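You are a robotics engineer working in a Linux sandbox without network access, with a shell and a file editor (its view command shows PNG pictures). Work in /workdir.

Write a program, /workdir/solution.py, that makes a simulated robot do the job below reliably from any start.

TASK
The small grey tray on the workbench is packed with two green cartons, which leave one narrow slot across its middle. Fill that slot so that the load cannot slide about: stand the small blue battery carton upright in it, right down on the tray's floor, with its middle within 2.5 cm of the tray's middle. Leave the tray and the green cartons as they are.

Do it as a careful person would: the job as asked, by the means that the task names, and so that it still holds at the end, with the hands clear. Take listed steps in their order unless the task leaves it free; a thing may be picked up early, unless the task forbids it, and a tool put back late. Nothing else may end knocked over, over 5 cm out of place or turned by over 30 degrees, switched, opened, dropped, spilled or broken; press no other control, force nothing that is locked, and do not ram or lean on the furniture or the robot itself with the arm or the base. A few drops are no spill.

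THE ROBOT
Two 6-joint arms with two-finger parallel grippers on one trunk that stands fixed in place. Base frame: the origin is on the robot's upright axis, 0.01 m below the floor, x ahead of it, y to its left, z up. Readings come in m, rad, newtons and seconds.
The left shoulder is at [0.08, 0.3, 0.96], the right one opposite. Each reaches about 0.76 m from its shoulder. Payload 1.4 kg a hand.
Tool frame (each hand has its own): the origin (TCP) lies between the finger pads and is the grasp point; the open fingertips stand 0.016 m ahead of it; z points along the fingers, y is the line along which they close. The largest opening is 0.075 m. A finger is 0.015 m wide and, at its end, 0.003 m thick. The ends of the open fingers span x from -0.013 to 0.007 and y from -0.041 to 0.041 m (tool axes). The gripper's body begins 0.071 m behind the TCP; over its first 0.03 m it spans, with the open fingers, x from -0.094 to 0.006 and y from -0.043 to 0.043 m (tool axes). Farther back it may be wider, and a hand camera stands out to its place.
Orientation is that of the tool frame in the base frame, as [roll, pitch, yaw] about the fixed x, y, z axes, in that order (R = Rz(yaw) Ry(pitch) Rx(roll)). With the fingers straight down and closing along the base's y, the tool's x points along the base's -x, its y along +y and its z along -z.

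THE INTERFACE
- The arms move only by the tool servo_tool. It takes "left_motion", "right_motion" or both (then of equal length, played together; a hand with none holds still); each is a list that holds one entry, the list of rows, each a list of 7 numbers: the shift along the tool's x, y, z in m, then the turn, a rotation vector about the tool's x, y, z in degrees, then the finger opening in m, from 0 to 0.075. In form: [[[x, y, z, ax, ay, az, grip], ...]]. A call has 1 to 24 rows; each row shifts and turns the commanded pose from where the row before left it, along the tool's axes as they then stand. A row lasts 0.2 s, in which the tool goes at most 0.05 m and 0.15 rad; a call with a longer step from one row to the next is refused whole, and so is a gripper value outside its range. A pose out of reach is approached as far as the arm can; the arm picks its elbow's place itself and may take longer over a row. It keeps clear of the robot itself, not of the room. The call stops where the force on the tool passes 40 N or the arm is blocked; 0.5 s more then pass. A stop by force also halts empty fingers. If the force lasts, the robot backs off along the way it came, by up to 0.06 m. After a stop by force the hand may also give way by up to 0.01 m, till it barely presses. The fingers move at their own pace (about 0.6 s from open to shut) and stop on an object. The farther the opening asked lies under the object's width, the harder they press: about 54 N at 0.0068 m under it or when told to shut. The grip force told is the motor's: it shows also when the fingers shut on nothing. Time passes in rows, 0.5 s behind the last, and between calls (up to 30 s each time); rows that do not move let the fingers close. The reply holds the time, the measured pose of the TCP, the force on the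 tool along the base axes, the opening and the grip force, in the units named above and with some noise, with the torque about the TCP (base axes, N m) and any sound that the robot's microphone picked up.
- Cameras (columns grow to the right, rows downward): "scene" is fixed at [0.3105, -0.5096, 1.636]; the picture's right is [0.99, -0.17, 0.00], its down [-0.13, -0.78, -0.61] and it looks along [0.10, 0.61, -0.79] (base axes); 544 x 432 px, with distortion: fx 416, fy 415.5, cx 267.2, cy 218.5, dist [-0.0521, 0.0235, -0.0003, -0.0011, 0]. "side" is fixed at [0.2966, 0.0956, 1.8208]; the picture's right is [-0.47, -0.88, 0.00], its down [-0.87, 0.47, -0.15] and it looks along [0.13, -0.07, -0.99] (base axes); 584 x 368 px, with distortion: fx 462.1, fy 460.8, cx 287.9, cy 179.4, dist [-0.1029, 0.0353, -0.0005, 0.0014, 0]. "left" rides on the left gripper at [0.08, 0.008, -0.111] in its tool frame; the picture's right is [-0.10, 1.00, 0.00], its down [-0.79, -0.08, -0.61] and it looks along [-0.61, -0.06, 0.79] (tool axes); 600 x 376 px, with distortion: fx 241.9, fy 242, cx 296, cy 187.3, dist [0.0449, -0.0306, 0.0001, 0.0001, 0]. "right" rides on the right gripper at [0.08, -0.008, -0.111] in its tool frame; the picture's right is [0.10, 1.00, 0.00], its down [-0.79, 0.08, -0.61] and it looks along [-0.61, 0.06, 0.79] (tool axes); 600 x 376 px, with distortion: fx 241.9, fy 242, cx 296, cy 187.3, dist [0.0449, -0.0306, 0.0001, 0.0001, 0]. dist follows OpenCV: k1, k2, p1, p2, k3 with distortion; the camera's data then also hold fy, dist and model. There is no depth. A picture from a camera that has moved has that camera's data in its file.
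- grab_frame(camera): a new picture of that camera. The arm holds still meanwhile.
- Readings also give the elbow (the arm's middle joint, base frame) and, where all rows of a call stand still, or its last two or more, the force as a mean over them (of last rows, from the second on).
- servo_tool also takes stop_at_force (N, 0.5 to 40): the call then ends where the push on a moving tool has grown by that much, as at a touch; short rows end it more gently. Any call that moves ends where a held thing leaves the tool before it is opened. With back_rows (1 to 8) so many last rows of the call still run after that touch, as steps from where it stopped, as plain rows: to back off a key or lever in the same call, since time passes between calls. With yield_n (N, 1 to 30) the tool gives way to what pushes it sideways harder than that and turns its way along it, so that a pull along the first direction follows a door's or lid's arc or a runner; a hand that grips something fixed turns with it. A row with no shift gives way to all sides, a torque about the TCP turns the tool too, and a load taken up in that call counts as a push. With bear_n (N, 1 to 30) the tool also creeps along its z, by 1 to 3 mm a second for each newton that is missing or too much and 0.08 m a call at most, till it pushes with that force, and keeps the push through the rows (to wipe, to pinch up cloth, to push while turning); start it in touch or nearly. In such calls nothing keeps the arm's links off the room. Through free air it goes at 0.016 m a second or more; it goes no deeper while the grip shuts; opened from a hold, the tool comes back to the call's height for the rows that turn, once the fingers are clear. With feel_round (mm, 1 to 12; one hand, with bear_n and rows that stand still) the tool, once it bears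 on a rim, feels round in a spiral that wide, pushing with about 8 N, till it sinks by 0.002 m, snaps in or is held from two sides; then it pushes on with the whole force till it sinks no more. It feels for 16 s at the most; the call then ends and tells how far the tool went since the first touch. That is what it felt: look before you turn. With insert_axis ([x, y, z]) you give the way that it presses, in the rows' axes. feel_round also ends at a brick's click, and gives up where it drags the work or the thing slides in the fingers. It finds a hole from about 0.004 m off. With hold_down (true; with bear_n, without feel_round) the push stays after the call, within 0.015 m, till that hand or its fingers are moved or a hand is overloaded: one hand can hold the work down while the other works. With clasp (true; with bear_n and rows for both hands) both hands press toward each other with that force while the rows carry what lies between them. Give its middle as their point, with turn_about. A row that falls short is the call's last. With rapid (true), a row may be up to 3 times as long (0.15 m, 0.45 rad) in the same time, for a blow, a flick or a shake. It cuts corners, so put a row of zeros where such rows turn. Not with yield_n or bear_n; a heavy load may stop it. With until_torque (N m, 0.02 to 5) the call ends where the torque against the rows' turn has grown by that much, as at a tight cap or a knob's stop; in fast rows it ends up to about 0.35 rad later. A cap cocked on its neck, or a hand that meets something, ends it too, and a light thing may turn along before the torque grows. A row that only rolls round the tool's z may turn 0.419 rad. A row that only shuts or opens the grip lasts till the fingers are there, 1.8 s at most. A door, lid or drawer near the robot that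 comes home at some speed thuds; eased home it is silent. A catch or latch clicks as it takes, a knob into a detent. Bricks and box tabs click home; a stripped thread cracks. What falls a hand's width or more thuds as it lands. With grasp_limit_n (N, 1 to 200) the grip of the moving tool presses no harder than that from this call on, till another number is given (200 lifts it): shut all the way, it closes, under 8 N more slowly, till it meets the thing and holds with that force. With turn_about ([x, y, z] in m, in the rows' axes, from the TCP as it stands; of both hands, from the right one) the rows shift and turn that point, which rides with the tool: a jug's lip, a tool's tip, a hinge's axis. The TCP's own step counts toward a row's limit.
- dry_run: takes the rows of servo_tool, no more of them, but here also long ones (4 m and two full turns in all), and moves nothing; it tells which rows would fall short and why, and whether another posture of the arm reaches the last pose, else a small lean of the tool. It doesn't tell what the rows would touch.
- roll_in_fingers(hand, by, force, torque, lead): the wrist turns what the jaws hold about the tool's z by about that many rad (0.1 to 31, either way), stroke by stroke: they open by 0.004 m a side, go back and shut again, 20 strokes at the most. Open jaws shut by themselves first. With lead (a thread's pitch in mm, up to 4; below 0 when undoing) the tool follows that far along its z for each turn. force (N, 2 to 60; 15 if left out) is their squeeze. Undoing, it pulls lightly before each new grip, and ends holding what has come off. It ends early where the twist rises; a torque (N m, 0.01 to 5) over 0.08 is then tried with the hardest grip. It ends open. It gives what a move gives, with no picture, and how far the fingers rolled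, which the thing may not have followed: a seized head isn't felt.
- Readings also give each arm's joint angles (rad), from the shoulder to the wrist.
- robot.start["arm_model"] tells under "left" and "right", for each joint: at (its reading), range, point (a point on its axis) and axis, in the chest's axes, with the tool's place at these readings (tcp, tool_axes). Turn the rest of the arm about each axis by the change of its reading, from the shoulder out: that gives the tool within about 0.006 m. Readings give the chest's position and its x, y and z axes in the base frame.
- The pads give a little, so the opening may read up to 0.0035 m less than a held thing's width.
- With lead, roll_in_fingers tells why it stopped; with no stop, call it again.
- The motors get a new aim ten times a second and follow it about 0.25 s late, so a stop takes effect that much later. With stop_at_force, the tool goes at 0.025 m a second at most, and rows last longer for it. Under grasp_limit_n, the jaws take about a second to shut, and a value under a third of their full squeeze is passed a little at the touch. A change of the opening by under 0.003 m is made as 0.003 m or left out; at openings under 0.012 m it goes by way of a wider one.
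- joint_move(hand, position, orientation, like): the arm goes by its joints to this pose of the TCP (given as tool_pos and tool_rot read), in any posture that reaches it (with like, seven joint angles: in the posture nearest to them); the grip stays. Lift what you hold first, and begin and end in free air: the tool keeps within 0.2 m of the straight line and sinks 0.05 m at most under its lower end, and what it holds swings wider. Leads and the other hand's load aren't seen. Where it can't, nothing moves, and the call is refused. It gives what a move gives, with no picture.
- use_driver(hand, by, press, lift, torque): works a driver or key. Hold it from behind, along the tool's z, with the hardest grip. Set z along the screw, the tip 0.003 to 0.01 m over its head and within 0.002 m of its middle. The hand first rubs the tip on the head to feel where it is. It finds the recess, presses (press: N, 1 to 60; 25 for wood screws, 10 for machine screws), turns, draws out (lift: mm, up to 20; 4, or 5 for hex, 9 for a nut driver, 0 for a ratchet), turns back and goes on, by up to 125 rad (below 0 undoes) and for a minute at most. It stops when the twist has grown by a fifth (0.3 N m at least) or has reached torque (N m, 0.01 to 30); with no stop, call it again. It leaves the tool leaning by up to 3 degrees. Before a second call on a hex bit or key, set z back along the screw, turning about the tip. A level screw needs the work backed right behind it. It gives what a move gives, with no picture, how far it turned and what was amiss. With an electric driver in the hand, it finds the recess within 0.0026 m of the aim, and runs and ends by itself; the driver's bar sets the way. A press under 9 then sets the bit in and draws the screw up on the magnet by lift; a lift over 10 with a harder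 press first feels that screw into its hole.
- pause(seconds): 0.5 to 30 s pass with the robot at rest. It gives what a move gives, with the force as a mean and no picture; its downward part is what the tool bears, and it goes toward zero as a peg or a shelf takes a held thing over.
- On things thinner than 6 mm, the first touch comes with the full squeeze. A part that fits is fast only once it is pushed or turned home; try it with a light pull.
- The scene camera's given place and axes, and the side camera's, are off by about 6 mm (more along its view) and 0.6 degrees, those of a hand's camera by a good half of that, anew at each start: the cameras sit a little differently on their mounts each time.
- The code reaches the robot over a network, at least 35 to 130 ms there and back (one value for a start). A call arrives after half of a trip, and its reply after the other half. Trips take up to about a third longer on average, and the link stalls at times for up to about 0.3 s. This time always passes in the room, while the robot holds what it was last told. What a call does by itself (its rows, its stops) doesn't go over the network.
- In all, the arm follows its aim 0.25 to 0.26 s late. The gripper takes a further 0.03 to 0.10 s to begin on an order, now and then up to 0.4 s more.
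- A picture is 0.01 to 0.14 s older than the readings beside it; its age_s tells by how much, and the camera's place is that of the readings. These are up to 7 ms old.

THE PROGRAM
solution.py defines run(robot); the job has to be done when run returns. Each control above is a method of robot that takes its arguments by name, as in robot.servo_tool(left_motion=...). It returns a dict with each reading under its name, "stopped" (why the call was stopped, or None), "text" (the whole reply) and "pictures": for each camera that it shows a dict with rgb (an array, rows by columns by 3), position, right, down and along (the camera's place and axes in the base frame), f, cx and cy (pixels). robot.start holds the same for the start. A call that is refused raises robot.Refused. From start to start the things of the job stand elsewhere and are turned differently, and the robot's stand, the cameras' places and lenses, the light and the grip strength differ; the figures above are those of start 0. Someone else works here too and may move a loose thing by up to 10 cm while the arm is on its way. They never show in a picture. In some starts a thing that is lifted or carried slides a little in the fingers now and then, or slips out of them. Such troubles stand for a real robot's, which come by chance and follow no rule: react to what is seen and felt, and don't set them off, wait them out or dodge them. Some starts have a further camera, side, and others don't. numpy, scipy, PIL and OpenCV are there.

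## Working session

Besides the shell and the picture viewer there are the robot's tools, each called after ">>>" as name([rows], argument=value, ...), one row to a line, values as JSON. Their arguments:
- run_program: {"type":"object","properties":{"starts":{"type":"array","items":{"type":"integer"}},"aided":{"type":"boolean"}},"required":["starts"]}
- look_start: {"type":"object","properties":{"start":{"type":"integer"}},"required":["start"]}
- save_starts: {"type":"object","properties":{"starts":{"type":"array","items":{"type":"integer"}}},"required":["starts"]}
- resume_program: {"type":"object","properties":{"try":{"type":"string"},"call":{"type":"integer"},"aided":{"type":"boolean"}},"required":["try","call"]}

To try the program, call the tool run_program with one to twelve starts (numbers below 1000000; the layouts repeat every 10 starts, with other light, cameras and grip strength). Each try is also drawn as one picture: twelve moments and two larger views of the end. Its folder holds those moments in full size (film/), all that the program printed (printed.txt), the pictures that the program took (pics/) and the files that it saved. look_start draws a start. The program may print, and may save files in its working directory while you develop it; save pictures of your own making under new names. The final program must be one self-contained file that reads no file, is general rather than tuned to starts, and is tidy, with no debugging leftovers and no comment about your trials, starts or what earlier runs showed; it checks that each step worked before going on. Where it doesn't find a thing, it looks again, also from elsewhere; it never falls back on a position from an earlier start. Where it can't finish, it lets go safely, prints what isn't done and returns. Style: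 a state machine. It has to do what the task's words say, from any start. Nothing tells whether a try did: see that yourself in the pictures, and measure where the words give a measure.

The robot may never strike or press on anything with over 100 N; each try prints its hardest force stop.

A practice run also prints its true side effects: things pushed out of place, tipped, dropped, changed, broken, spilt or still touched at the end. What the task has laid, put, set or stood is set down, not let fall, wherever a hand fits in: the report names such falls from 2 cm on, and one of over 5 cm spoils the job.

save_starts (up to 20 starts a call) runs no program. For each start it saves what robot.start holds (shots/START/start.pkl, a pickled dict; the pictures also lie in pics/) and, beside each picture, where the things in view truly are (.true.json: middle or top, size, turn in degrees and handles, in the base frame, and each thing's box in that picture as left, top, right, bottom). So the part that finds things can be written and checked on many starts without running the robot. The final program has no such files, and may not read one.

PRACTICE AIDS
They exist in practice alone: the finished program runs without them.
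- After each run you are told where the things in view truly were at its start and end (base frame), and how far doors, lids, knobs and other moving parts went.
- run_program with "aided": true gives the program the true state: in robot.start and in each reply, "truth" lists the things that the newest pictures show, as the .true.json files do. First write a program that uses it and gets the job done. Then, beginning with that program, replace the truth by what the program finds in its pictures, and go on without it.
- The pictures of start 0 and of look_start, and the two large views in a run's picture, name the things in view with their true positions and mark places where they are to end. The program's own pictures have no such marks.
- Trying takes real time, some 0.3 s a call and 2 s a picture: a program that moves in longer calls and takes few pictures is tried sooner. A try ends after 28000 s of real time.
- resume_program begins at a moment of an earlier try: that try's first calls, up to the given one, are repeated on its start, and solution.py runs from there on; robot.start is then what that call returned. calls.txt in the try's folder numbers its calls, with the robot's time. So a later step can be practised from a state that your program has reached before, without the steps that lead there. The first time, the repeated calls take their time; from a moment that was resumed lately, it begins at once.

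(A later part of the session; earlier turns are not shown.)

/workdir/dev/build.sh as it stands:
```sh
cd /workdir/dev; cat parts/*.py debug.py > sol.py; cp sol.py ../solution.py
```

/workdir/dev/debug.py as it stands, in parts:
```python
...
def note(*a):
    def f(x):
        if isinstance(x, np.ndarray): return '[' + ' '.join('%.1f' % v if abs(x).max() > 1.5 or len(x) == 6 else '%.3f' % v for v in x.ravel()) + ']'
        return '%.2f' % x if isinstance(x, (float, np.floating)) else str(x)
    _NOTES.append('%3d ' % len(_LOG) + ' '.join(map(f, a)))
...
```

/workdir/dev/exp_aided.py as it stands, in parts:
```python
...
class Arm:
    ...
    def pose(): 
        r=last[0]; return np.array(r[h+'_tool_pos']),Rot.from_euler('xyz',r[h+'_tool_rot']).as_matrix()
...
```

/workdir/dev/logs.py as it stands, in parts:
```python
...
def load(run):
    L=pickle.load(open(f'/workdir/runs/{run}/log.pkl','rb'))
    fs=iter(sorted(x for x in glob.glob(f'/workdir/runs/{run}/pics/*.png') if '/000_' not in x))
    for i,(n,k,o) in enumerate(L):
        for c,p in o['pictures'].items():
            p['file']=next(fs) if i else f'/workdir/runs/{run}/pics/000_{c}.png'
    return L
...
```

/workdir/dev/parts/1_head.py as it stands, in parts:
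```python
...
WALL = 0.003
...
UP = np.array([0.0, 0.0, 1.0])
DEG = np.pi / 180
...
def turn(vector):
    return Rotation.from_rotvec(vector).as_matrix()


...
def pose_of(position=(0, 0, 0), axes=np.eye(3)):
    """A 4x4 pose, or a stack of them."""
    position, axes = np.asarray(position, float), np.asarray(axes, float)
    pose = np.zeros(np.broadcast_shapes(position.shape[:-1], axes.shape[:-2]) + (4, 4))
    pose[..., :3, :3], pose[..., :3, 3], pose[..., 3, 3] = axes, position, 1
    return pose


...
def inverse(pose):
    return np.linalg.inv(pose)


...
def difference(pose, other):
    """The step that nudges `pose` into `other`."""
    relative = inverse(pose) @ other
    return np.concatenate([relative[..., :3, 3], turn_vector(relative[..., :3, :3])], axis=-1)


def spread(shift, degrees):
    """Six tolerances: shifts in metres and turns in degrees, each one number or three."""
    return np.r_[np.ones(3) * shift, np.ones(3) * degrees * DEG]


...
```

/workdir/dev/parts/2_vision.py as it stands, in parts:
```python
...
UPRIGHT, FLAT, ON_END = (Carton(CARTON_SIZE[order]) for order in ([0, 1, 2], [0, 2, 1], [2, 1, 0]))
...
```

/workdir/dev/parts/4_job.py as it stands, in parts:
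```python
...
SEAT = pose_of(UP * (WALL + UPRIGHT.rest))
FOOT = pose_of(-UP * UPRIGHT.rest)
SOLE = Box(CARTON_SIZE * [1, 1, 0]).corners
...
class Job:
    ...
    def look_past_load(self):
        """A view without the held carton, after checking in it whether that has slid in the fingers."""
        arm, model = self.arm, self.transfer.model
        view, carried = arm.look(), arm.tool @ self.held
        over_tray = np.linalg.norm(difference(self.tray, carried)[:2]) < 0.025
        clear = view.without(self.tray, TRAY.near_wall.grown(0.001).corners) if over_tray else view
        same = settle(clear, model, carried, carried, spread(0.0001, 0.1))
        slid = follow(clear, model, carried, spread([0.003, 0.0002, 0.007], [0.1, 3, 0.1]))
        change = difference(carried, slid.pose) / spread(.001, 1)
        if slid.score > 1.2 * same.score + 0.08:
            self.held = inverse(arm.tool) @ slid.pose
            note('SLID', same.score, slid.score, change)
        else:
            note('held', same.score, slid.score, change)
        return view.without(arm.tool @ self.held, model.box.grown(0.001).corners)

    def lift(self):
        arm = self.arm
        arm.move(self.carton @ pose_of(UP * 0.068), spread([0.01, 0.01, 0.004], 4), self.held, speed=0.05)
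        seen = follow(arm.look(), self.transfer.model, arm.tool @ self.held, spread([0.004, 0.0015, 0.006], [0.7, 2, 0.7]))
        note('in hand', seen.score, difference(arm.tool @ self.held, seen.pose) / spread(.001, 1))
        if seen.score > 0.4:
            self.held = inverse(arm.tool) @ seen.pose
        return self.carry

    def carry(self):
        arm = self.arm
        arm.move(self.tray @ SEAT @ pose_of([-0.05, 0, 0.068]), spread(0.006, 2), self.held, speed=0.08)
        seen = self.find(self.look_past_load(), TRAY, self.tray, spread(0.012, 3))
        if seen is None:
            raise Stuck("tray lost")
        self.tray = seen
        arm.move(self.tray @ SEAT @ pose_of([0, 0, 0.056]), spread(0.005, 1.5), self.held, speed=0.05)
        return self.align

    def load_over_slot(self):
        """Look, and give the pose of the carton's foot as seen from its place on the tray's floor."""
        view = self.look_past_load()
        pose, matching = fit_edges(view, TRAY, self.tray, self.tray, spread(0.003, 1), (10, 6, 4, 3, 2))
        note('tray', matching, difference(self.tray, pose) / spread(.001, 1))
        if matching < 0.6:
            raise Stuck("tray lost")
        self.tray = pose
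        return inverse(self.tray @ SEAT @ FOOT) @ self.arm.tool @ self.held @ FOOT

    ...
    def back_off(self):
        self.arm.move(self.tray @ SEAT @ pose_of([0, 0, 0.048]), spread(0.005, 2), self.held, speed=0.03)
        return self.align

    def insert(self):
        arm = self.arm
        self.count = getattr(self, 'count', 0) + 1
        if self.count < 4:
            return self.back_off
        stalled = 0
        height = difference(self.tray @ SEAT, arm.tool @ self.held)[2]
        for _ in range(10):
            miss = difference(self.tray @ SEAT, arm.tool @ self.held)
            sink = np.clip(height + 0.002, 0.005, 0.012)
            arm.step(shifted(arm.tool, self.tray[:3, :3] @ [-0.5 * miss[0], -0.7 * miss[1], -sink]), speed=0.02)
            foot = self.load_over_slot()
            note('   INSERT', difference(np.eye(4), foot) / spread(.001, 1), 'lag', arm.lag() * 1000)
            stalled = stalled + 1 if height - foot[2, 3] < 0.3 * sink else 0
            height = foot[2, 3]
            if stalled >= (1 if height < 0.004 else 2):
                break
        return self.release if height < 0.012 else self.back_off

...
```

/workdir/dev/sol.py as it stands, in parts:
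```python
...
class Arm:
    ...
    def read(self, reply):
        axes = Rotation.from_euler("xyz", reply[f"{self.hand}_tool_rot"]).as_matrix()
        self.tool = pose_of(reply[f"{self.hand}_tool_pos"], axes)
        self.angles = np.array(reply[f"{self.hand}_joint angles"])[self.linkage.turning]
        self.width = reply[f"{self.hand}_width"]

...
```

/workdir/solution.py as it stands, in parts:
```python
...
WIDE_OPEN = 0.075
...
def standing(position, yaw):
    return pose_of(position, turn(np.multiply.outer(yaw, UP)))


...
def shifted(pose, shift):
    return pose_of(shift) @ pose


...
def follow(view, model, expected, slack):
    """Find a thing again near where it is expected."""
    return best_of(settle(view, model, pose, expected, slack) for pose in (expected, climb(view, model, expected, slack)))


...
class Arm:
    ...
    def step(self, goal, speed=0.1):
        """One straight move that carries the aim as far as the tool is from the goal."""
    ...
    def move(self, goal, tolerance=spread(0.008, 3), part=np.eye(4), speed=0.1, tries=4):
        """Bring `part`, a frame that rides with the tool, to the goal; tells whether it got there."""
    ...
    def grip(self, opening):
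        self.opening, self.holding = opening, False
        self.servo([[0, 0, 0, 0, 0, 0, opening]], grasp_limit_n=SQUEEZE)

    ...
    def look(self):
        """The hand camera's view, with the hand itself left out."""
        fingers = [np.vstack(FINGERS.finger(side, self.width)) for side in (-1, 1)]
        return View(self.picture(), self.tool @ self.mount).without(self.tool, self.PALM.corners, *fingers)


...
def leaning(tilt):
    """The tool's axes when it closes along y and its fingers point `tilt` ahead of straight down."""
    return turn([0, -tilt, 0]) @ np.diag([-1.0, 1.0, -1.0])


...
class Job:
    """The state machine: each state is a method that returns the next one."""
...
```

```bash
cd /workdir/dev; python3 - <<'E'
s=open('parts/4_job.py').read()
s=s.replace('''        self.count = getattr(self, 'count', 0) + 1
        if self.count < 4:
            return self.back_off
''','')
s=s.replace("if slid.score > 1.2 * same.score + 0.08:","if slid.score > max(1.2 * same.score + 0.08, 0.4) and (slid.pose[2, 3] < carried[2, 3] or slid.score > 0.7):")
s=s.replace('''    def lift(self):''','''    def sole(self):
        """The level frame, in the tool's, at the lowest point under the held carton's middle."""
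        pitch = difference(inverse(self.transfer.grasp), self.held)[4]
        lean = turn([0, pitch - np.clip(pitch, -2 * DEG, 2 * DEG), 0])
        return self.held @ pose_of(axes=lean.T) @ pose_of(UP * (self.transfer.model.box.corners @ lean[2]).min())

    def lift(self):''')
s=s.replace("self.tray @ SEAT @ pose_of(","self.tray @ FLOOR @ pose_of(").replace("self.tray @ SEAT @ FOOT","self.tray @ FLOOR").replace("self.held @ FOOT","self.sole()")
s=s.replace("spread(0.006, 2), self.held","spread(0.006, 2), self.sole()").replace("spread(0.005, 1.5), self.held","spread(0.005, 1.5), self.sole()").replace("spread(0.005, 2), self.held","spread(0.005, 2), self.sole()")
s=s.replace("difference(self.tray @ SEAT, arm.tool @ self.held)","difference(self.tray @ FLOOR, arm.tool @ self.sole())").replace("FOOT = pose_of(-UP * UPRIGHT.rest)","FLOOR = pose_of(UP * WALL)")
open('parts/4_job.py','w').write(s)
E
sh build.sh; cat > summ.sh <<'E'
cd /workdir/runs
for d in $1_start*; do echo "## $d: $(grep '==' $d/notes.txt | awk '{print $3}' | tr '\n' ' ') aligns $(grep -c ALIGN $d/notes.txt)"; grep -E "SLID|verify |DROP|STOP|Error|scan|STUCK" $d/notes.txt | cut -c1-100; done
E
```

```text
(no output)
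```

>>> run_program(starts=[30,31,32,33,34,35,36,37,38,39])

```text
start 30: the program ran to its end; ended at 78 s after 67 calls; force stops 0; side effects: none; picture: runs/009_start30/film.png
truly, at the start (base frame, m): battery carton middle [0.543, 0.086, 0.878], turned 5.0 degrees; used ball tray top [0.521, 0.195, 0.854], turned 29.0 degrees; soap carton middle [0.482, 0.173, 0.869], turned 119.0 degrees; used ball tray middle [0.521, 0.195, 0.871], turned 29.0 degrees; soap carton middle [0.56, 0.216, 0.869], turned 119.0 degrees; green pulse sensor middle [0.72, 0.314, 0.858], turned -76.0 degrees; blue pulse sensor middle [0.715, 0.368, 0.858], turned -74.0 degrees; yellow pulse sensor middle [0.725, 0.259, 0.858], turned -73.0 degrees; red pulse sensor middle [0.71, 0.423, 0.858], turned -86.0 degrees; cable stirrup handle middle [0.849, 0.356, 0.866], turned -85.0 degrees; one kilo vinyl dumbbell middle [0.77, 0.097, 0.878], turned -77.0 degrees; orange hand gripper handle middle [0.785, 0.498, 0.862], turned to -0.0 degrees (shut 0.0, open 24.0); red table tennis bat middle [0.841, -0.336, 0.861], turned -5.0 degrees
truly, at the end (base frame, m): battery carton middle [0.523, 0.192, 0.881], turned -62.0 degrees; used ball tray top [0.521, 0.195, 0.854], turned 29.0 degrees; soap carton middle [0.482, 0.173, 0.869], turned 119.0 degrees; used ball tray middle [0.521, 0.195, 0.871], turned 29.0 degrees; soap carton middle [0.56, 0.216, 0.869], turned 119.0 degrees; red pulse sensor middle [0.71, 0.423, 0.858], turned -86.0 degrees; blue pulse sensor middle [0.715, 0.368, 0.858], turned -74.0 degrees; green pulse sensor middle [0.72, 0.314, 0.858], turned -76.0 degrees
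truly, parts that move: orange hand gripper handle turns from 0 (shut) to 24 (open) degrees: -0 at the start, -0 to -0 on the way, -0 at the end; bench scale hold key slides from 0 (shut) to 3 (open) mm: -0 at the start, -0 to -0 on the way, -0 at the end

start 31: the program ran to its end; ended at 46 s after 40 calls; force stops 0; side effects: none; picture: runs/009_start31/film.png
truly, at the start (base frame, m): battery carton middle [0.529, -0.105, 0.88], turned 3.0 degrees; used ball tray top [0.498, 0.067, 0.856], turned -22.0 degrees; soap carton middle [0.457, 0.084, 0.871], turned 68.0 degrees; used ball tray middle [0.498, 0.067, 0.873], turned -22.0 degrees; soap carton middle [0.539, 0.05, 0.871], turned 68.0 degrees; blue pulse sensor middle [0.696, 0.307, 0.86], turned -76.0 degrees; red pulse sensor middle [0.693, 0.362, 0.86], turned -88.0 degrees; green pulse sensor middle [0.699, 0.252, 0.86], turned -78.0 degrees; yellow pulse sensor middle [0.702, 0.197, 0.86], turned -75.0 degrees; cable stirrup handle middle [0.83, 0.29, 0.868], turned -87.0 degrees; orange hand gripper handle middle [0.77, 0.435, 0.864], turned to -0.0 degrees (shut 0.0, open 24.0); red table tennis bat middle [0.797, -0.401, 0.864], turned -7.0 degrees; orange hand gripper middle [0.785, 0.483, 0.864], turned -82.0 degrees; one kilo vinyl dumbbell middle [0.742, 0.034, 0.88], turned -79.0 degrees; green tape roll middle [0.808, -0.152, 0.872], turned -87.0 degrees
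truly, at the end (base frame, m): battery carton middle [0.499, 0.069, 0.883], turned 68.0 degrees; used ball tray top [0.498, 0.067, 0.856], turned -22.0 degrees; red pulse sensor middle [0.693, 0.362, 0.86], turned -88.0 degrees; soap carton middle [0.457, 0.084, 0.871], turned 68.0 degrees; blue pulse sensor middle [0.696, 0.307, 0.86], turned -76.0 degrees; used ball tray middle [0.498, 0.067, 0.873], turned -22.0 degrees; green pulse sensor middle [0.699, 0.252, 0.86], turned -78.0 degrees
truly, parts that move: orange hand gripper handle turns from 0 (shut) to 24 (open) degrees: -0 at the start, -0 to -0 on the way, -0 at the end; bench scale hold key slides from 0 (shut) to 3 (open) mm: -0 at the start, -0 to -0 on the way, -0 at the end; bench scale tare key slides from 0 (shut) to 3 (open) mm: -0 at the start, -0 to -0 on the way, -0 at the end

start 32: the program ran to its end; ended at 105 s after 90 calls; force stops 0; side effects: none; picture: runs/009_start32/film.png
truly, at the start (base frame, m): battery carton middle [0.481, -0.14, 0.897], turned 1.0 degrees; used ball tray top [0.526, 0.064, 0.873], turned 133.0 degrees; soap carton middle [0.496, 0.097, 0.888], turned -137.0 degrees; used ball tray middle [0.526, 0.064, 0.89], turned 133.0 degrees; soap carton middle [0.556, 0.031, 0.888], turned -137.0 degrees; green tape roll middle [0.778, -0.179, 0.889], turned -89.0 degrees; red table tennis bat middle [0.781, -0.426, 0.88], turned -9.0 degrees; blue pulse sensor middle [0.708, 0.285, 0.877], turned -78.0 degrees; red pulse sensor middle [0.707, 0.34, 0.877], turned -90.0 degrees; green pulse sensor middle [0.709, 0.23, 0.877], turned -80.0 degrees; yellow pulse sensor middle [0.71, 0.175, 0.877], turned -77.0 degrees
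truly, at the end (base frame, m): battery carton middle [0.532, 0.068, 0.9], turned 43.0 degrees; used ball tray top [0.526, 0.064, 0.873], turned 133.0 degrees; soap carton middle [0.496, 0.097, 0.888], turned -137.0 degrees; red pulse sensor middle [0.707, 0.34, 0.877], turned -90.0 degrees; blue pulse sensor middle [0.708, 0.285, 0.877], turned -78.0 degrees; used ball tray middle [0.526, 0.064, 0.89], turned 133.0 degrees
truly, parts that move: bench scale hold key slides from 0 (shut) to 3 (open) mm: -0 at the start, -0 to -0 on the way, -0 at the end; bench scale tare key slides from 0 (shut) to 3 (open) mm: -0 at the start, -0 to -0 on the way, -0 at the end; orange hand gripper handle turns from 0 (shut) to 24 (open) degrees: -0 at the start, -0 to -0 on the way, -0 at the end

start 33: the program ran to its end; ended at 48 s after 45 calls; force stops 0; side effects: none; picture: runs/009_start33/film.png
truly, at the start (base frame, m): battery carton middle [0.472, -0.141, 0.878], turned -1.0 degrees; used ball tray top [0.492, 0.109, 0.854], turned -85.0 degrees; soap carton middle [0.488, 0.153, 0.869], turned 5.0 degrees; used ball tray middle [0.492, 0.109, 0.871], turned -85.0 degrees; soap carton middle [0.496, 0.064, 0.869], turned 5.0 degrees; red pulse sensor middle [0.713, 0.312, 0.858], turned -92.0 degrees; blue pulse sensor middle [0.713, 0.257, 0.858], turned -80.0 degrees; green pulse sensor middle [0.712, 0.202, 0.858], turned -82.0 degrees; yellow pulse sensor middle [0.711, 0.147, 0.858], turned -79.0 degrees; red table tennis bat middle [0.762, -0.456, 0.861], turned -11.0 degrees; orange hand gripper handle middle [0.796, 0.379, 0.862], turned to -0.0 degrees (shut 0.0, open 24.0); green tape roll middle [0.804, -0.209, 0.87],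 turned -91.0 degrees; cable stirrup handle middle [0.845, 0.23, 0.866], turned -91.0 degrees; orange hand gripper middle [0.815, 0.427, 0.862], turned -86.0 degrees; one kilo vinyl dumbbell middle [0.738, -0.018, 0.878], turned -83.0 degrees
truly, at the end (base frame, m): battery carton middle [0.498, 0.112, 0.881], turned 5.0 degrees; used ball tray top [0.493, 0.11, 0.854], turned -85.0 degrees; soap carton middle [0.489, 0.154, 0.869], turned 5.0 degrees; used ball tray middle [0.493, 0.11, 0.871], turned -85.0 degrees; soap carton middle [0.497, 0.065, 0.869], turned 5.0 degrees; red pulse sensor middle [0.713, 0.312, 0.858], turned -92.0 degrees
truly, parts that move: orange hand gripper handle turns from 0 (shut) to 24 (open) degrees: -0 at the start, -0 to -0 on the way, -0 at the end; bench scale hold key slides from 0 (shut) to 3 (open) mm: -0 at the start, -0 to -0 on the way, -0 at the end

start 34: the program ran to its end; ended at 52 s after 48 calls; force stops 0; side effects: none; picture: runs/009_start34/film.png
truly, at the start (base frame, m): battery carton middle [0.459, -0.103, 0.879], turned -7.0 degrees; used ball tray top [0.554, 0.061, 0.855], turned 124.0 degrees; soap carton middle [0.53, 0.097, 0.869], turned -146.0 degrees; green tape roll middle [0.649, -0.261, 0.87], turned -97.0 degrees; used ball tray middle [0.554, 0.061, 0.871], turned 124.0 degrees; soap carton middle [0.579, 0.024, 0.869], turned -146.0 degrees; red pulse sensor middle [0.747, 0.252, 0.858], turned -97.0 degrees; blue pulse sensor middle [0.74, 0.197, 0.858], turned -86.0 degrees; green pulse sensor middle [0.734, 0.142, 0.858], turned -88.0 degrees; red table tennis bat middle [0.718, -0.518, 0.862], turned -17.0 degrees; yellow pulse sensor middle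 [0.728, 0.088, 0.858], turned -85.0 degrees; one kilo vinyl dumbbell middle [0.738, -0.08, 0.878], turned -89.0 degrees; orange hand gripper handle middle [0.836, 0.31, 0.862], turned to -0.0 degrees (shut 0.0, open 24.0)
truly, at the end (base frame, m): battery carton middle [0.559, 0.064, 0.882], turned 33.0 degrees; used ball tray top [0.554, 0.061, 0.855], turned 124.0 degrees; green tape roll middle [0.649, -0.261, 0.87], turned -97.0 degrees; soap carton middle [0.53, 0.098, 0.869], turned -146.0 degrees; red table tennis bat middle [0.718, -0.518, 0.862], turned -17.0 degrees
truly, parts that move: orange hand gripper handle turns from 0 (shut) to 24 (open) degrees: -0 at the start, -0 to -0 on the way, -0 at the end

start 35: the program ran to its end; ended at 72 s after 63 calls; force stops 0; side effects: pack tipped; picture: runs/009_start35/film.png
truly, at the start (base frame, m): battery carton middle [0.592, -0.042, 0.882], turned -2.0 degrees; used ball tray top [0.565, 0.192, 0.858], turned -49.0 degrees; soap carton middle [0.536, 0.225, 0.873], turned 41.0 degrees; used ball tray middle [0.565, 0.192, 0.875], turned -49.0 degrees; soap carton middle [0.594, 0.158, 0.873], turned 41.0 degrees; blue pulse sensor middle [0.762, 0.286, 0.862], turned -82.0 degrees; red pulse sensor middle [0.764, 0.341, 0.862], turned -93.0 degrees; green pulse sensor middle [0.76, 0.231, 0.862], turned -83.0 degrees; yellow pulse sensor middle [0.757, 0.176, 0.862], turned -80.0 degrees; red table tennis bat middle [0.795, -0.428, 0.865], turned -12.0 degrees; green tape roll middle [0.827, -0.182, 0.874], turned -92.0 degrees
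truly, at the end (base frame, m): battery carton middle [0.567, 0.196, 0.888], turned 51.0 degrees; used ball tray top [0.565, 0.192, 0.858], turned -49.0 degrees; soap carton middle [0.536, 0.225, 0.873], turned 41.0 degrees; used ball tray middle [0.565, 0.192, 0.875], turned -49.0 degrees; soap carton middle [0.594, 0.158, 0.873], turned 41.0 degrees
truly, parts that move: bench scale hold key slides from 0 (shut) to 3 (open) mm: -0 at the start, -0 to -0 on the way, -0 at the end; bench scale tare key slides from 0 (shut) to 3 (open) mm: -0 at the start, -0 to -0 on the way, -0 at the end; orange hand gripper handle turns from 0 (shut) to 24 (open) degrees: -0 at the start, -0 to -0 on the way, -0 at the end

start 36: the program ran to its end; ended at 54 s after 54 calls; force stops 0; side effects: none; picture: runs/009_start36/film.png
truly, at the start (base frame, m): battery carton middle [0.492, 0.02, 0.89], turned 4.0 degrees; used ball tray top [0.513, 0.156, 0.866], turned -50.0 degrees; soap carton middle [0.484, 0.19, 0.88], turned 40.0 degrees; used ball tray middle [0.513, 0.156, 0.882], turned -50.0 degrees; soap carton middle [0.541, 0.123, 0.88], turned 40.0 degrees; blue pulse sensor middle [0.726, 0.344, 0.869], turned -75.0 degrees; green pulse sensor middle [0.729, 0.289, 0.869], turned -77.0 degrees; red pulse sensor middle [0.722, 0.399, 0.869], turned -87.0 degrees; yellow pulse sensor middle [0.733, 0.235, 0.869], turned -74.0 degrees; cable stirrup handle middle [0.86, 0.329, 0.877], turned -86.0 degrees; orange hand gripper handle middle [0.799, 0.473, 0.873], turned to -0.0 degrees (shut 0.0, open 24.0); one kilo vinyl dumbbell middle [0.774, 0.072, 0.889], turned -78.0 degrees; red table tennis bat middle [0.835, -0.362, 0.873],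 turned -6.0 degrees
truly, at the end (base frame, m): battery carton middle [0.514, 0.156, 0.893], turned 40.0 degrees; used ball tray top [0.513, 0.156, 0.866], turned -50.0 degrees; soap carton middle [0.484, 0.19, 0.88], turned 40.0 degrees; used ball tray middle [0.513, 0.156, 0.882], turned -50.0 degrees; soap carton middle [0.542, 0.123, 0.88], turned 40.0 degrees; red pulse sensor middle [0.722, 0.399, 0.869], turned -87.0 degrees; blue pulse sensor middle [0.726, 0.344, 0.869], turned -75.0 degrees
truly, parts that move: orange hand gripper handle turns from 0 (shut) to 24 (open) degrees: -0 at the start, -0 to -0 on the way, -0 at the end

start 37: the program ran to its end; ended at 32 s after 27 calls; force stops 0; side effects: pack is still touched; picture: runs/009_start37/film.png
truly, at the start (base frame, m): battery carton middle [0.539, 0.076, 0.892], turned 7.0 degrees; used ball tray top [0.542, 0.249, 0.868], turned -152.0 degrees; soap carton middle [0.503, 0.229, 0.882], turned -62.0 degrees; used ball tray middle [0.542, 0.249, 0.884], turned -152.0 degrees; soap carton middle [0.581, 0.27, 0.882], turned -62.0 degrees; green pulse sensor middle [0.719, 0.344, 0.871], turned -74.0 degrees; yellow pulse sensor middle [0.726, 0.289, 0.871], turned -72.0 degrees; blue pulse sensor middle [0.713, 0.398, 0.871], turned -73.0 degrees; red pulse sensor middle [0.707, 0.453, 0.871], turned -84.0 degrees; one kilo vinyl dumbbell middle [0.774, 0.128, 0.891], turned -75.0 degrees; cable stirrup handle middle [0.848, 0.389, 0.879], turned -83.0 degrees; green tape roll middle [0.758, -0.065, 0.883], turned -83.0 degrees; orange hand gripper handle middle [0.78, 0.53, 0.875], turned to -0.0 degrees (shut 0.0, open 24.0)
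truly, at the end (base frame, m): battery carton middle [0.541, 0.257, 0.943], turned -63.0 degrees; used ball tray top [0.542, 0.249, 0.868], turned -152.0 degrees; used ball tray middle [0.542, 0.249, 0.884], turned -152.0 degrees; soap carton middle [0.581, 0.27, 0.882], turned -62.0 degrees; soap carton middle [0.503, 0.229, 0.882], turned -62.0 degrees; yellow pulse sensor middle [0.726, 0.289, 0.871], turned -72.0 degrees; green pulse sensor middle [0.719, 0.344, 0.871], turned -74.0 degrees; blue pulse sensor middle [0.713, 0.398, 0.871], turned -73.0 degrees; red pulse sensor middle [0.707, 0.453, 0.871], turned -84.0 degrees; one kilo vinyl dumbbell middle [0.774, 0.128, 0.891], turned -75.0 degrees; cable stirrup handle middle [0.848, 0.389, 0.879], turned -83.0 degrees; orange hand gripper handle middle [0.78, 0.53, 0.875], turned to -0.0 degrees (shut 0.0, open 24.0); green tape roll middle [0.758, -0.065, 0.883], turned -83.0 degrees; orange hand gripper middle [0.792, 0.579, 0.875], turned -78.0 degrees
truly, parts that move: orange hand gripper handle turns from 0 (shut) to 24 (open) degrees: -0 at the start, -0 to -0 on the way, -0 at the end; bench scale hold key slides from 0 (shut) to 3 (open) mm: -0 at the start, -0 to -0 on the way, -0 at the end
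stuck tray lost

start 38: the program ran to its end; ended at 45 s after 45 calls; force stops 0; side effects: none; picture: runs/009_start38/film.png
truly, at the start (base frame, m): battery carton middle [0.538, 0.025, 0.89], turned 1.0 degrees; used ball tray top [0.568, 0.204, 0.866], turned -60.0 degrees; soap carton middle [0.546, 0.243, 0.88], turned 30.0 degrees; used ball tray middle [0.568, 0.204, 0.882], turned -60.0 degrees; soap carton middle [0.59, 0.165, 0.88], turned 30.0 degrees; blue pulse sensor middle [0.742, 0.331, 0.869], turned -78.0 degrees; green pulse sensor middle [0.743, 0.276, 0.869], turned -80.0 degrees; red pulse sensor middle [0.741, 0.386, 0.869], turned -90.0 degrees; yellow pulse sensor middle [0.744, 0.221, 0.869], turned -77.0 degrees; green tape roll middle [0.715, -0.135, 0.881], turned -89.0 degrees; red table tennis bat middle [0.817, -0.381, 0.873], turned -9.0 degrees; cable stirrup handle middle [0.875, 0.308, 0.877], turned -89.0 degrees
truly, at the end (base frame, m): battery carton middle [0.572, 0.204, 0.893], turned 30.0 degrees; used ball tray top [0.569, 0.204, 0.866], turned -60.0 degrees; soap carton middle [0.547, 0.243, 0.88], turned 30.0 degrees; used ball tray middle [0.569, 0.204, 0.882], turned -60.0 degrees; soap carton middle [0.591, 0.166, 0.88], turned 30.0 degrees; red pulse sensor middle [0.741, 0.386, 0.869], turned -90.0 degrees
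truly, parts that move: bench scale hold key slides from 0 (shut) to 3 (open) mm: -0 at the start, -0 to -0 on the way, -0 at the end; orange hand gripper handle turns from 0 (shut) to 24 (open) degrees: -0 at the start, -0 to -0 on the way, -0 at the end

start 39: the program ran to its end; ended at 57 s after 50 calls; force stops 0; side effects: none; picture: runs/009_start39/film.png
truly, at the start (base frame, m): battery carton middle [0.595, -0.1, 0.896], turned 1.0 degrees; used ball tray top [0.555, 0.075, 0.872], turned 165.0 degrees; soap carton middle [0.512, 0.086, 0.886], turned -105.0 degrees; used ball tray middle [0.555, 0.075, 0.888], turned 165.0 degrees; soap carton middle [0.598, 0.063, 0.886], turned -105.0 degrees; blue pulse sensor middle [0.746, 0.299, 0.875], turned -78.0 degrees; red pulse sensor middle [0.745, 0.354, 0.875], turned -90.0 degrees; green pulse sensor middle [0.747, 0.244, 0.875], turned -80.0 degrees; yellow pulse sensor middle [0.748, 0.189, 0.875], turned -77.0 degrees; red table tennis bat middle [0.82, -0.412, 0.879], turned -9.0 degrees; orange hand gripper handle middle [0.825, 0.424, 0.879], turned to -0.0 degrees (shut 0.0, open 24.0); cable stirrup handle middle [0.879, 0.277, 0.883], turned -89.0 degrees
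truly, at the end (base frame, m): battery carton middle [0.558, 0.076, 0.899], turned 75.0 degrees; used ball tray top [0.555, 0.075, 0.872], turned 165.0 degrees; soap carton middle [0.512, 0.086, 0.886], turned -105.0 degrees; used ball tray middle [0.555, 0.075, 0.888], turned 165.0 degrees; red pulse sensor middle [0.745, 0.354, 0.875], turned -90.0 degrees
truly, parts that move: orange hand gripper handle turns from 0 (shut) to 24 (open) degrees: -0 at the start, -0 to -0 on the way, -0 at the end; bench scale hold key slides from 0 (shut) to 3 (open) mm: -0 at the start, -0 to -0 on the way, -0 at the end; bench scale tare key slides from 0 (shut) to 3 (open) mm: -0 at the start, -0 to -0 on the way, -0 at the end
```

```bash
sh /workdir/dev/summ.sh 009
```

```text
## 009_start30: prepare survey plan approach grasp lift survey plan approach plan approach grasp lift carry align insert release verify  aligns 6
 16 STOPPED stopped in row 6 (left hand): the held thing left the tool; the commanded pose is now th
 16 DROPPED [0.547 0.092 0.943]
 29 scan 0.97 [-28.7 -68.0 6.2 -0.3 0.6 1.9]
 42 SLID 0.51 0.93 [0.3 0.1 -4.4 -0.0 -2.8 -0.0]
 66 verify 0.93 0.91 [-1.2 1.2 3.5 0.6 1.1 -1.4]
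## 009_start31: prepare survey plan approach grasp lift carry align insert release verify  aligns 4
 22 SLID 0.52 0.86 [1.2 -0.1 -3.6 0.0 -4.0 0.0]
 39 verify 0.89 0.83 [-0.9 -0.4 2.2 -0.3 0.8 0.6]
## 009_start32: prepare survey plan approach grasp lift survey plan approach grasp lift survey plan approach grasp lift survey plan approach grasp lift carry align insert release verify  aligns 7
 16 STOPPED stopped in row 7 (right hand): the held thing left the tool; the commanded pose is now t
 16 DROPPED [0.483 -0.137 0.979]
 30 STOPPED stopped in row 7 (right hand): the held thing left the tool; the commanded pose is now t
 30 DROPPED [0.491 -0.143 0.982]
 44 STOPPED stopped in row 7 (right hand): the held thing left the tool; the commanded pose is now t
 44 DROPPED [0.500 -0.147 0.981]
 89 verify 0.91 1.06 [6.2 -1.2 1.1 -0.7 0.3 -0.2]
## 009_start33: prepare survey plan approach grasp lift carry align insert release verify  aligns 5
 44 verify 0.94 1.03 [3.4 1.4 1.1 0.4 0.2 0.5]
## 009_start34: prepare survey plan approach grasp lift carry align insert release verify  aligns 5
 37 SLID 0.59 0.87 [0.1 -0.0 -0.7 -0.0 1.2 0.0]
 39 SLID 0.51 0.82 [-0.5 -0.0 -0.1 -0.0 0.4 0.0]
 41 SLID 0.55 0.81 [0.4 -0.0 3.0 0.0 -4.9 0.0]
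 47 verify 0.90 1.04 [3.6 0.2 1.1 -0.4 0.2 -0.4]
## 009_start35: prepare survey plan approach grasp lift carry survey plan approach grasp lift carry align insert release verify  aligns 3
 20 STOPPED stopped in row 12 (left hand): the held thing left the tool; the commanded pose is now t
 20 DROPPED [0.540 0.128 0.966]
 43 SLID 0.23 0.55 [-2.6 -0.3 -21.7 0.0 -1.9 0.0]
 50 SLID 0.65 0.86 [0.2 0.1 -2.0 0.0 -5.2 0.0]
 56 SLID 0.64 0.86 [-0.9 0.1 0.8 0.0 3.7 -0.0]
 62 verify 0.90 0.97 [3.7 0.8 5.0 0.7 3.4 1.1]
## 009_start36: prepare survey plan approach grasp lift carry align insert release verify  aligns 5
 53 verify 0.98 0.98 [-1.6 -1.5 1.8 -0.1 0.9 0.1]
## 009_start37: prepare survey plan approach grasp lift carry align  aligns 0
## 009_start38: prepare survey plan approach grasp lift carry align insert release verify  aligns 5
 21 SLID 0.49 0.86 [0.7 -0.4 -3.8 -0.0 -2.3 0.1]
 44 verify 0.92 0.98 [0.5 -1.4 1.7 -0.5 0.6 -0.5]
## 009_start39: prepare survey plan approach grasp lift carry align insert release verify  aligns 3
 33 SLID 0.56 1.00 [0.0 -0.1 -3.9 0.0 -3.8 0.0]
 41 SLID 0.66 0.87 [0.1 0.0 -0.9 0.0 0.0 -0.0]
 49 verify 0.98 0.87 [0.4 -1.9 0.8 0.2 -0.8 0.1]
```

```bash
cd /workdir/runs; tail -9 009_start37/notes.txt; grep -v -E "trim|held" 009_start35/notes.txt | sed -n '17,70p'; tail -22 009_start34/notes.txt | grep -E "INSERT|SLID"; cd ../dev; python3 logs.py 3 .7 009_start37:25,27 009_start35:23,25,43,45
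```

```text
 20 == lift
 22 in hand 1.00 [-0.3 -0.2 0.5 -0.0 -0.0 0.3]
 22 == carry
 24 held 0.91 0.90 [-0.7 0.1 0.3 0.0 0.1 -0.0]
 24 follow 0.98 [6.4 -2.1 -1.2 4.8 0.3 -2.1]
 26 == align
 27 held 0.92 0.92 [-0.5 0.0 0.3 -0.0 0.1 -0.0]
 27 tray 0.55 [-1.9 -0.8 5.7 1.2 -3.9 0.6]
 27 cpu 3.03
 16 == lift
 19 in hand 1.00 [0.2 -0.1 -0.2 -0.2 0.2 0.1]
 19 == carry
 20 DROPPED [0.540 0.128 0.966]
 23 == survey
 26 seen 1.01 [575.6 195.1 823.7] 40.80
 26 seen 1.05 [570.1 189.5 850.8] 41.11
 26 seen 0.70 [498.1 57.0 877.6] 38.81
 26 seen 0.81 [499.5 68.6 878.2] 34.50
 26 == plan
 26 option left 40 0.95
 26 == approach
 28 follow 0.87 [7.9 12.8 -2.1 0.7 -1.7 1.6]
 30 follow 0.85 [2.0 -3.7 1.4 -0.2 -0.3 0.2]
 30 == grasp
 32 follow 0.69 [2.7 -1.2 -0.4 -0.1 2.0 1.4]
 32 grasp miss [-0.6 1.2 1.7 0.4 -2.6 -1.8]
 37 follow 0.70 [0.1 -0.1 1.3 -0.1 1.0 0.4]
 37 grasp miss [0.6 -0.2 -2.1 0.3 -0.5 -0.8]
 38 == lift
 40 in hand 0.79 [0.2 -0.3 -0.5 -0.2 0.0 0.1]
 40 == carry
 43 SLID 0.23 0.55 [-2.6 -0.3 -21.7 0.0 -1.9 0.0]
 43 follow 0.96 [4.8 11.2 -6.4 0.0 2.6 2.5]
 45 == align
 46 tray 1.00 [-2.1 -3.1 3.5 0.1 0.3 0.1]
 46    ALIGN [0.7 0.4 54.0 -0.2 -0.3 0.1] gap 23.84 room 1.58 lag 2.16
 48 tray 1.00 [0.2 0.1 0.5 0.1 -0.4 0.0]
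 48    ALIGN [1.6 0.8 35.7 0.8 1.2 0.1] gap 4.91 room 1.18 lag 0.47
 50 SLID 0.65 0.86 [0.2 0.1 -2.0 0.0 -5.2 0.0]
 50 tray 0.99 [0.0 -0.3 0.4 -0.1 -0.1 -0.1]
 50    ALIGN [2.8 -1.4 24.9 0.8 1.4 0.1] gap -6.05 room 0.53 lag 2.01
 50 == insert
 52 tray 0.96 [0.8 -0.2 -0.1 -0.1 -0.0 0.1]
 52    INSERT [1.6 1.1 5.0 1.7 1.9 0.1] lag -6.07
 54 tray 0.94 [-0.6 -0.3 -0.5 0.0 0.1 -0.1]
 54    INSERT [2.4 1.0 4.5 1.2 1.4 0.1] lag -0.05
 56 SLID 0.64 0.86 [-0.9 0.1 0.8 0.0 3.7 -0.0]
 56 tray 0.95 [-0.7 -0.7 0.1 -0.0 -0.0 -0.1]
 56    INSERT [5.5 0.9 5.0 1.0 0.5 0.4] lag 4.32
 56 == release
 61 == verify
 62 verify 0.90 0.97 [3.7 0.8 5.0 0.7 3.4 1.1]
 63 cpu 5.96
 37 SLID 0.59 0.87 [0.1 -0.0 -0.7 -0.0 1.2 0.0]
 37    INSERT [-0.3 -0.2 9.0 -0.3 3.7 -0.1] lag -1.17
 39 SLID 0.51 0.82 [-0.5 -0.0 -0.1 -0.0 0.4 0.0]
 39    INSERT [0.5 -0.1 1.4 -0.3 3.7 -0.2] lag 2.25
 41 SLID 0.55 0.81 [0.4 -0.0 3.0 0.0 -4.9 0.0]
 41    INSERT [5.8 0.0 3.0 -0.2 0.0 -0.1] lag 7.05
```

View /tmp/a.png

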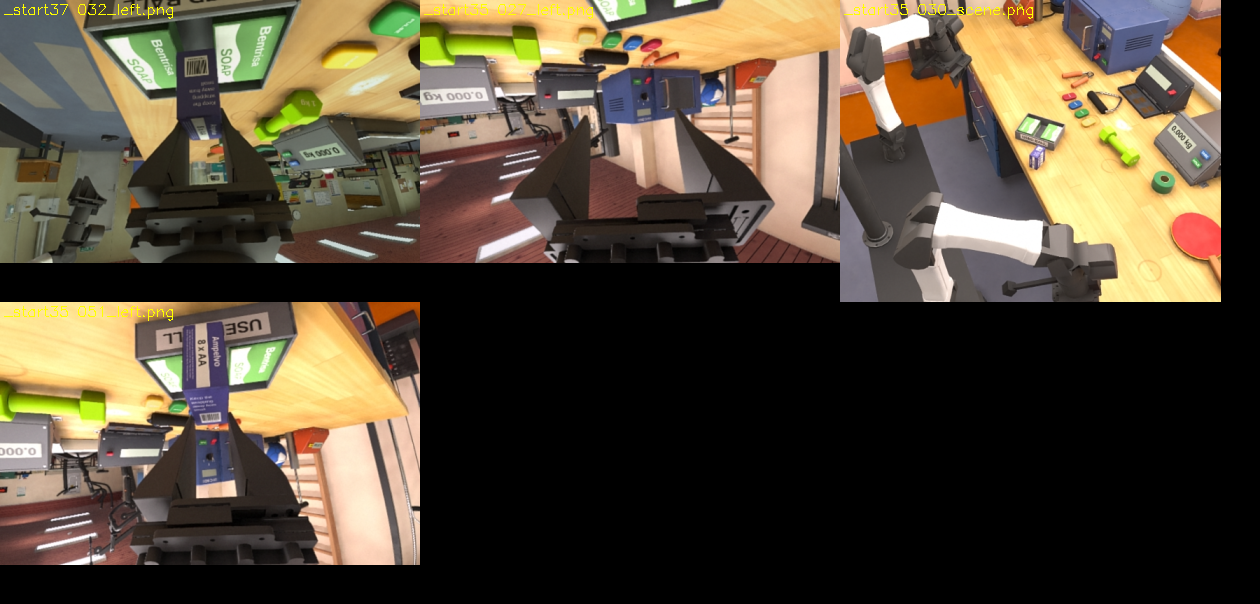

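```bash
cd /workdir/dev; cp ../solution.py v1.py; cat > exp1.py <<'E'

class Exp(Job):
    def plan(self):
        Job.plan(self)
        t = self.transfer
        self.transfer = t._replace(grasp=pose_of([-0.024, 0, 0.002], leaning(40 * DEG)))
        return self.approach
    def lift(self):
        arm = self.arm; other = self.arms[1]
        arm.holding = False
        try: arm.move(self.carton @ pose_of(UP * 0.028), spread([0.01, 0.01, 0.004], 4), self.held, speed=0.05)
        except Stuck: return None
        for force in (20, 10, 7, 5, 4, 3, 2, 1.5, 1):
            r = self.robot.servo_tool(**{arm.hand + '_motion': [[[0] * 7] * 6]}, grasp_limit_n=force)
            arm.read(r)
            s = follow(arm.look(), UPRIGHT, arm.tool @ self.held, spread([0.008, 0.001, 0.008], [0.5, 15, 0.5]))
            self.held = inverse(arm.tool) @ s.pose
            note('force', force, r[arm.hand + '_grip_force'], arm.width * 1000, s.score, difference(inverse(self.transfer.grasp), self.held) / spread(.001, 1))
        arm.grip(WIDE_OPEN); arm.move(shifted(arm.tool, [-.05, 0, .08])); arm.look()
class Exp2(Job):
    def carry(self):
        arm = self.arm; other = self.arms[1]
        r = self.robot.servo_tool(**{arm.hand + '_motion': [[[0] * 7] * 6]}, grasp_limit_n=200); note('full', r['left_grip_force'], r['left_width'] * 1000)
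        at = lambda p, yaw, tilt: standing(p, yaw * DEG) @ pose_of(axes=leaning(tilt * DEG))
        other.move(at([.44, -.11, 1.0], 60, 50))
        for yaw, tilt in ((-20, 60), (-80, 45), (-80, 90)):
            arm.move(at([.48, .03, 1.0], yaw, tilt)); other.look()
        arm.move(at([.5, .03, 1.0], 0, 40)); arm.move(at([.5, .03, .91], 0, 36), speed=.03); arm.grip(WIDE_OPEN); arm.move(shifted(arm.tool, [-.05, 0, .08]))
        other.move(at([.5, -.3, 1.05], 0, 35))
        for d in (.05, .05, .05, -.05, -.05, -.05):
            other.step(shifted(other.tool, [d, 0, 0])); note('reach', other.tool[:3, 3] * 1000, other.aim[:3, 3] * 1000, other.angles[2])
def run(robot):
    (Exp2 if robot.start['pictures']['scene']['f'] == F0 else Exp)(robot).run()
E
python3 -c "
import pickle;print('F0 =',pickle.load(open('../shots/36/start.pkl','rb'))['pictures']['scene']['f'])" >> exp1.py; cat parts/*.py exp1.py debug.py > ../solution.py
```

```text
(no output)
```

>>> run_program(starts=[36,33,48])

```text
start 36: the program ran to its end; ended at 65 s after 45 calls; force stops 0; side effects: none; picture: runs/010_start36/film.png
truly, at the start (base frame, m): battery carton middle [0.492, 0.02, 0.89], turned 4.0 degrees; used ball tray top [0.513, 0.156, 0.866], turned -50.0 degrees; soap carton middle [0.484, 0.19, 0.88], turned 40.0 degrees; used ball tray middle [0.513, 0.156, 0.882], turned -50.0 degrees; soap carton middle [0.541, 0.123, 0.88], turned 40.0 degrees; blue pulse sensor middle [0.726, 0.344, 0.869], turned -75.0 degrees; green pulse sensor middle [0.729, 0.289, 0.869], turned -77.0 degrees; red pulse sensor middle [0.722, 0.399, 0.869], turned -87.0 degrees; yellow pulse sensor middle [0.733, 0.235, 0.869], turned -74.0 degrees; cable stirrup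 handle middle [0.86, 0.329, 0.877], turned -86.0 degrees; orange hand gripper handle middle [0.799, 0.473, 0.873], turned to -0.0 degrees (shut 0.0, open 24.0); one kilo vinyl dumbbell middle [0.774, 0.072, 0.889], turned -78.0 degrees; red table tennis bat middle [0.835, -0.362, 0.873], turned -6.0 degrees
truly, at the end (base frame, m): battery carton middle [0.503, 0.035, 0.89], turned -3.0 degrees; used ball tray top [0.508, 0.167, 0.866], turned -49.0 degrees; soap carton middle [0.537, 0.133, 0.88], turned 41.0 degrees; used ball tray middle [0.508, 0.167, 0.882], turned -49.0 degrees; soap carton middle [0.479, 0.199, 0.88], turned 41.0 degrees; one kilo vinyl dumbbell middle [0.774, 0.072, 0.889], turned -78.0 degrees; yellow pulse sensor middle [0.733, 0.235, 0.869], turned -74.0 degrees; green pulse sensor middle [0.729, 0.289, 0.869], turned -77.0 degrees; green tape roll middle [0.825, -0.115, 0.881], turned -86.0 degrees; blue pulse sensor middle [0.726, 0.344, 0.869], turned -75.0 degrees; red table tennis bat middle [0.835, -0.362, 0.873], turned -6.0 degrees
truly, parts that move: orange hand gripper handle turns from 0 (shut) to 24 (open) degrees: -0 at the start, -0 to -0 on the way, -0 at the end; bat press screw lever turns from 0 (shut) to 200 (open) degrees: 0 at the start, 0 to 0 on the way, 0 at the end; bench scale hold key slides from 0 (shut) to 3 (open) mm: -0 at the start, -0 to -0 on the way, -0 at the end; bench scale tare key slides from 0 (shut) to 3 (open) mm: -0 at the start, -0 to -0 on the way, -0 at the end

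start 33: the program ran to its end; ended at 98 s after 74 calls; force stops 0; side effects: pack tipped; pack was dropped, not set down; battery carton was let fall 23 cm into its place; picture: runs/010_start33/film.png
truly, at the start (base frame, m): battery carton middle [0.472, -0.141, 0.878], turned -1.0 degrees; used ball tray top [0.492, 0.109, 0.854], turned -85.0 degrees; soap carton middle [0.488, 0.153, 0.869], turned 5.0 degrees; used ball tray middle [0.492, 0.109, 0.871], turned -85.0 degrees; soap carton middle [0.496, 0.064, 0.869], turned 5.0 degrees; red pulse sensor middle [0.713, 0.312, 0.858], turned -92.0 degrees; blue pulse sensor middle [0.713, 0.257, 0.858], turned -80.0 degrees; green pulse sensor middle [0.712, 0.202, 0.858], turned -82.0 degrees; yellow pulse sensor middle [0.711, 0.147, 0.858], turned -79.0 degrees; red table tennis bat middle [0.762, -0.456, 0.861], turned -11.0 degrees; orange hand gripper handle middle [0.796, 0.379, 0.862], turned to -0.0 degrees (shut 0.0, open 24.0); green tape roll middle [0.804, -0.209, 0.87], turned -91.0 degrees; cable stirrup handle middle [0.845, 0.23, 0.866], turned -91.0 degrees; orange hand gripper middle [0.815, 0.427, 0.862], turned -86.0 degrees; one kilo vinyl dumbbell middle [0.738, -0.018, 0.878], turned -83.0 degrees
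truly, at the end (base frame, m): battery carton middle [0.666, -0.056, 0.866], turned 15.0 degrees; used ball tray top [0.492, 0.109, 0.854], turned -85.0 degrees; one kilo vinyl dumbbell middle [0.738, -0.018, 0.878], turned -83.0 degrees; yellow pulse sensor middle [0.711, 0.147, 0.858], turned -79.0 degrees; soap carton middle [0.496, 0.064, 0.869], turned 5.0 degrees; used ball tray middle [0.492, 0.109, 0.871], turned -85.0 degrees; green pulse sensor middle [0.712, 0.202, 0.858], turned -82.0 degrees; soap carton middle [0.488, 0.153, 0.869], turned 5.0 degrees; green tape roll middle [0.804, -0.209, 0.87], turned -91.0 degrees; blue pulse sensor middle [0.713, 0.257, 0.858], turned -80.0 degrees; cable stirrup handle middle [0.845, 0.23, 0.866], turned -91.0 degrees; bench scale hold key middle [0.901, -0.213, 0.919], slid to -0.0 (shut 0.0, open 0.003); bench scale tare key middle [0.923, -0.213, 0.949], slid to -0.0 (shut 0.0, open 0.003); red pulse sensor middle [0.713, 0.312, 0.858], turned -92.0 degrees
truly, parts that move: orange hand gripper handle turns from 0 (shut) to 24 (open) degrees: -0 at the start, -0 to -0 on the way, -0 at the end; bench scale hold key slides from 0 (shut) to 3 (open) mm: -0 at the start, -0 to -0 on the way, -0 at the end; bench scale tare key slides from 0 (shut) to 3 (open) mm: -0 at the start, -0 to -0 on the way, -0 at the end; sensor charger switch turns from -28 (shut) to 28 (open) degrees: -28 at the start, -28 to -28 on the way, -28 at the end

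start 48: the program ran to its end; ended at 50 s after 49 calls; force stops 0; side effects: battery carton was let fall 3 cm into its place; picture: runs/010_start48/film.png
truly, at the start (base frame, m): battery carton middle [0.538, 0.025, 0.895], turned 1.0 degrees; used ball tray top [0.568, 0.204, 0.871], turned -60.0 degrees; soap carton middle [0.546, 0.243, 0.886], turned 30.0 degrees; used ball tray middle [0.568, 0.204, 0.888], turned -60.0 degrees; soap carton middle [0.59, 0.165, 0.886], turned 30.0 degrees; blue pulse sensor middle [0.742, 0.331, 0.875], turned -78.0 degrees; green pulse sensor middle [0.743, 0.276, 0.875], turned -80.0 degrees; red pulse sensor middle [0.741, 0.386, 0.875], turned -90.0 degrees; yellow pulse sensor middle [0.744, 0.221, 0.875], turned -77.0 degrees; green tape roll middle [0.715, -0.135, 0.887], turned -89.0 degrees; red table tennis bat middle [0.817, -0.381, 0.878], turned -9.0 degrees; cable stirrup handle middle [0.875, 0.308, 0.883], turned -89.0 degrees
truly, at the end (base frame, m): battery carton middle [0.521, -0.049, 0.895], turned 6.0 degrees; used ball tray top [0.568, 0.204, 0.871], turned -60.0 degrees; soap carton middle [0.59, 0.165, 0.886], turned 30.0 degrees; green tape roll middle [0.715, -0.135, 0.887], turned -89.0 degrees; used ball tray middle [0.568, 0.204, 0.888], turned -60.0 degrees; soap carton middle [0.546, 0.243, 0.886], turned 30.0 degrees; one kilo vinyl dumbbell middle [0.777, 0.056, 0.894], turned -81.0 degrees; yellow pulse sensor middle [0.744, 0.221, 0.875], turned -77.0 degrees
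truly, parts that move: bench scale hold key slides from 0 (shut) to 3 (open) mm: -0 at the start, -0 to -0 on the way, -0 at the end
```

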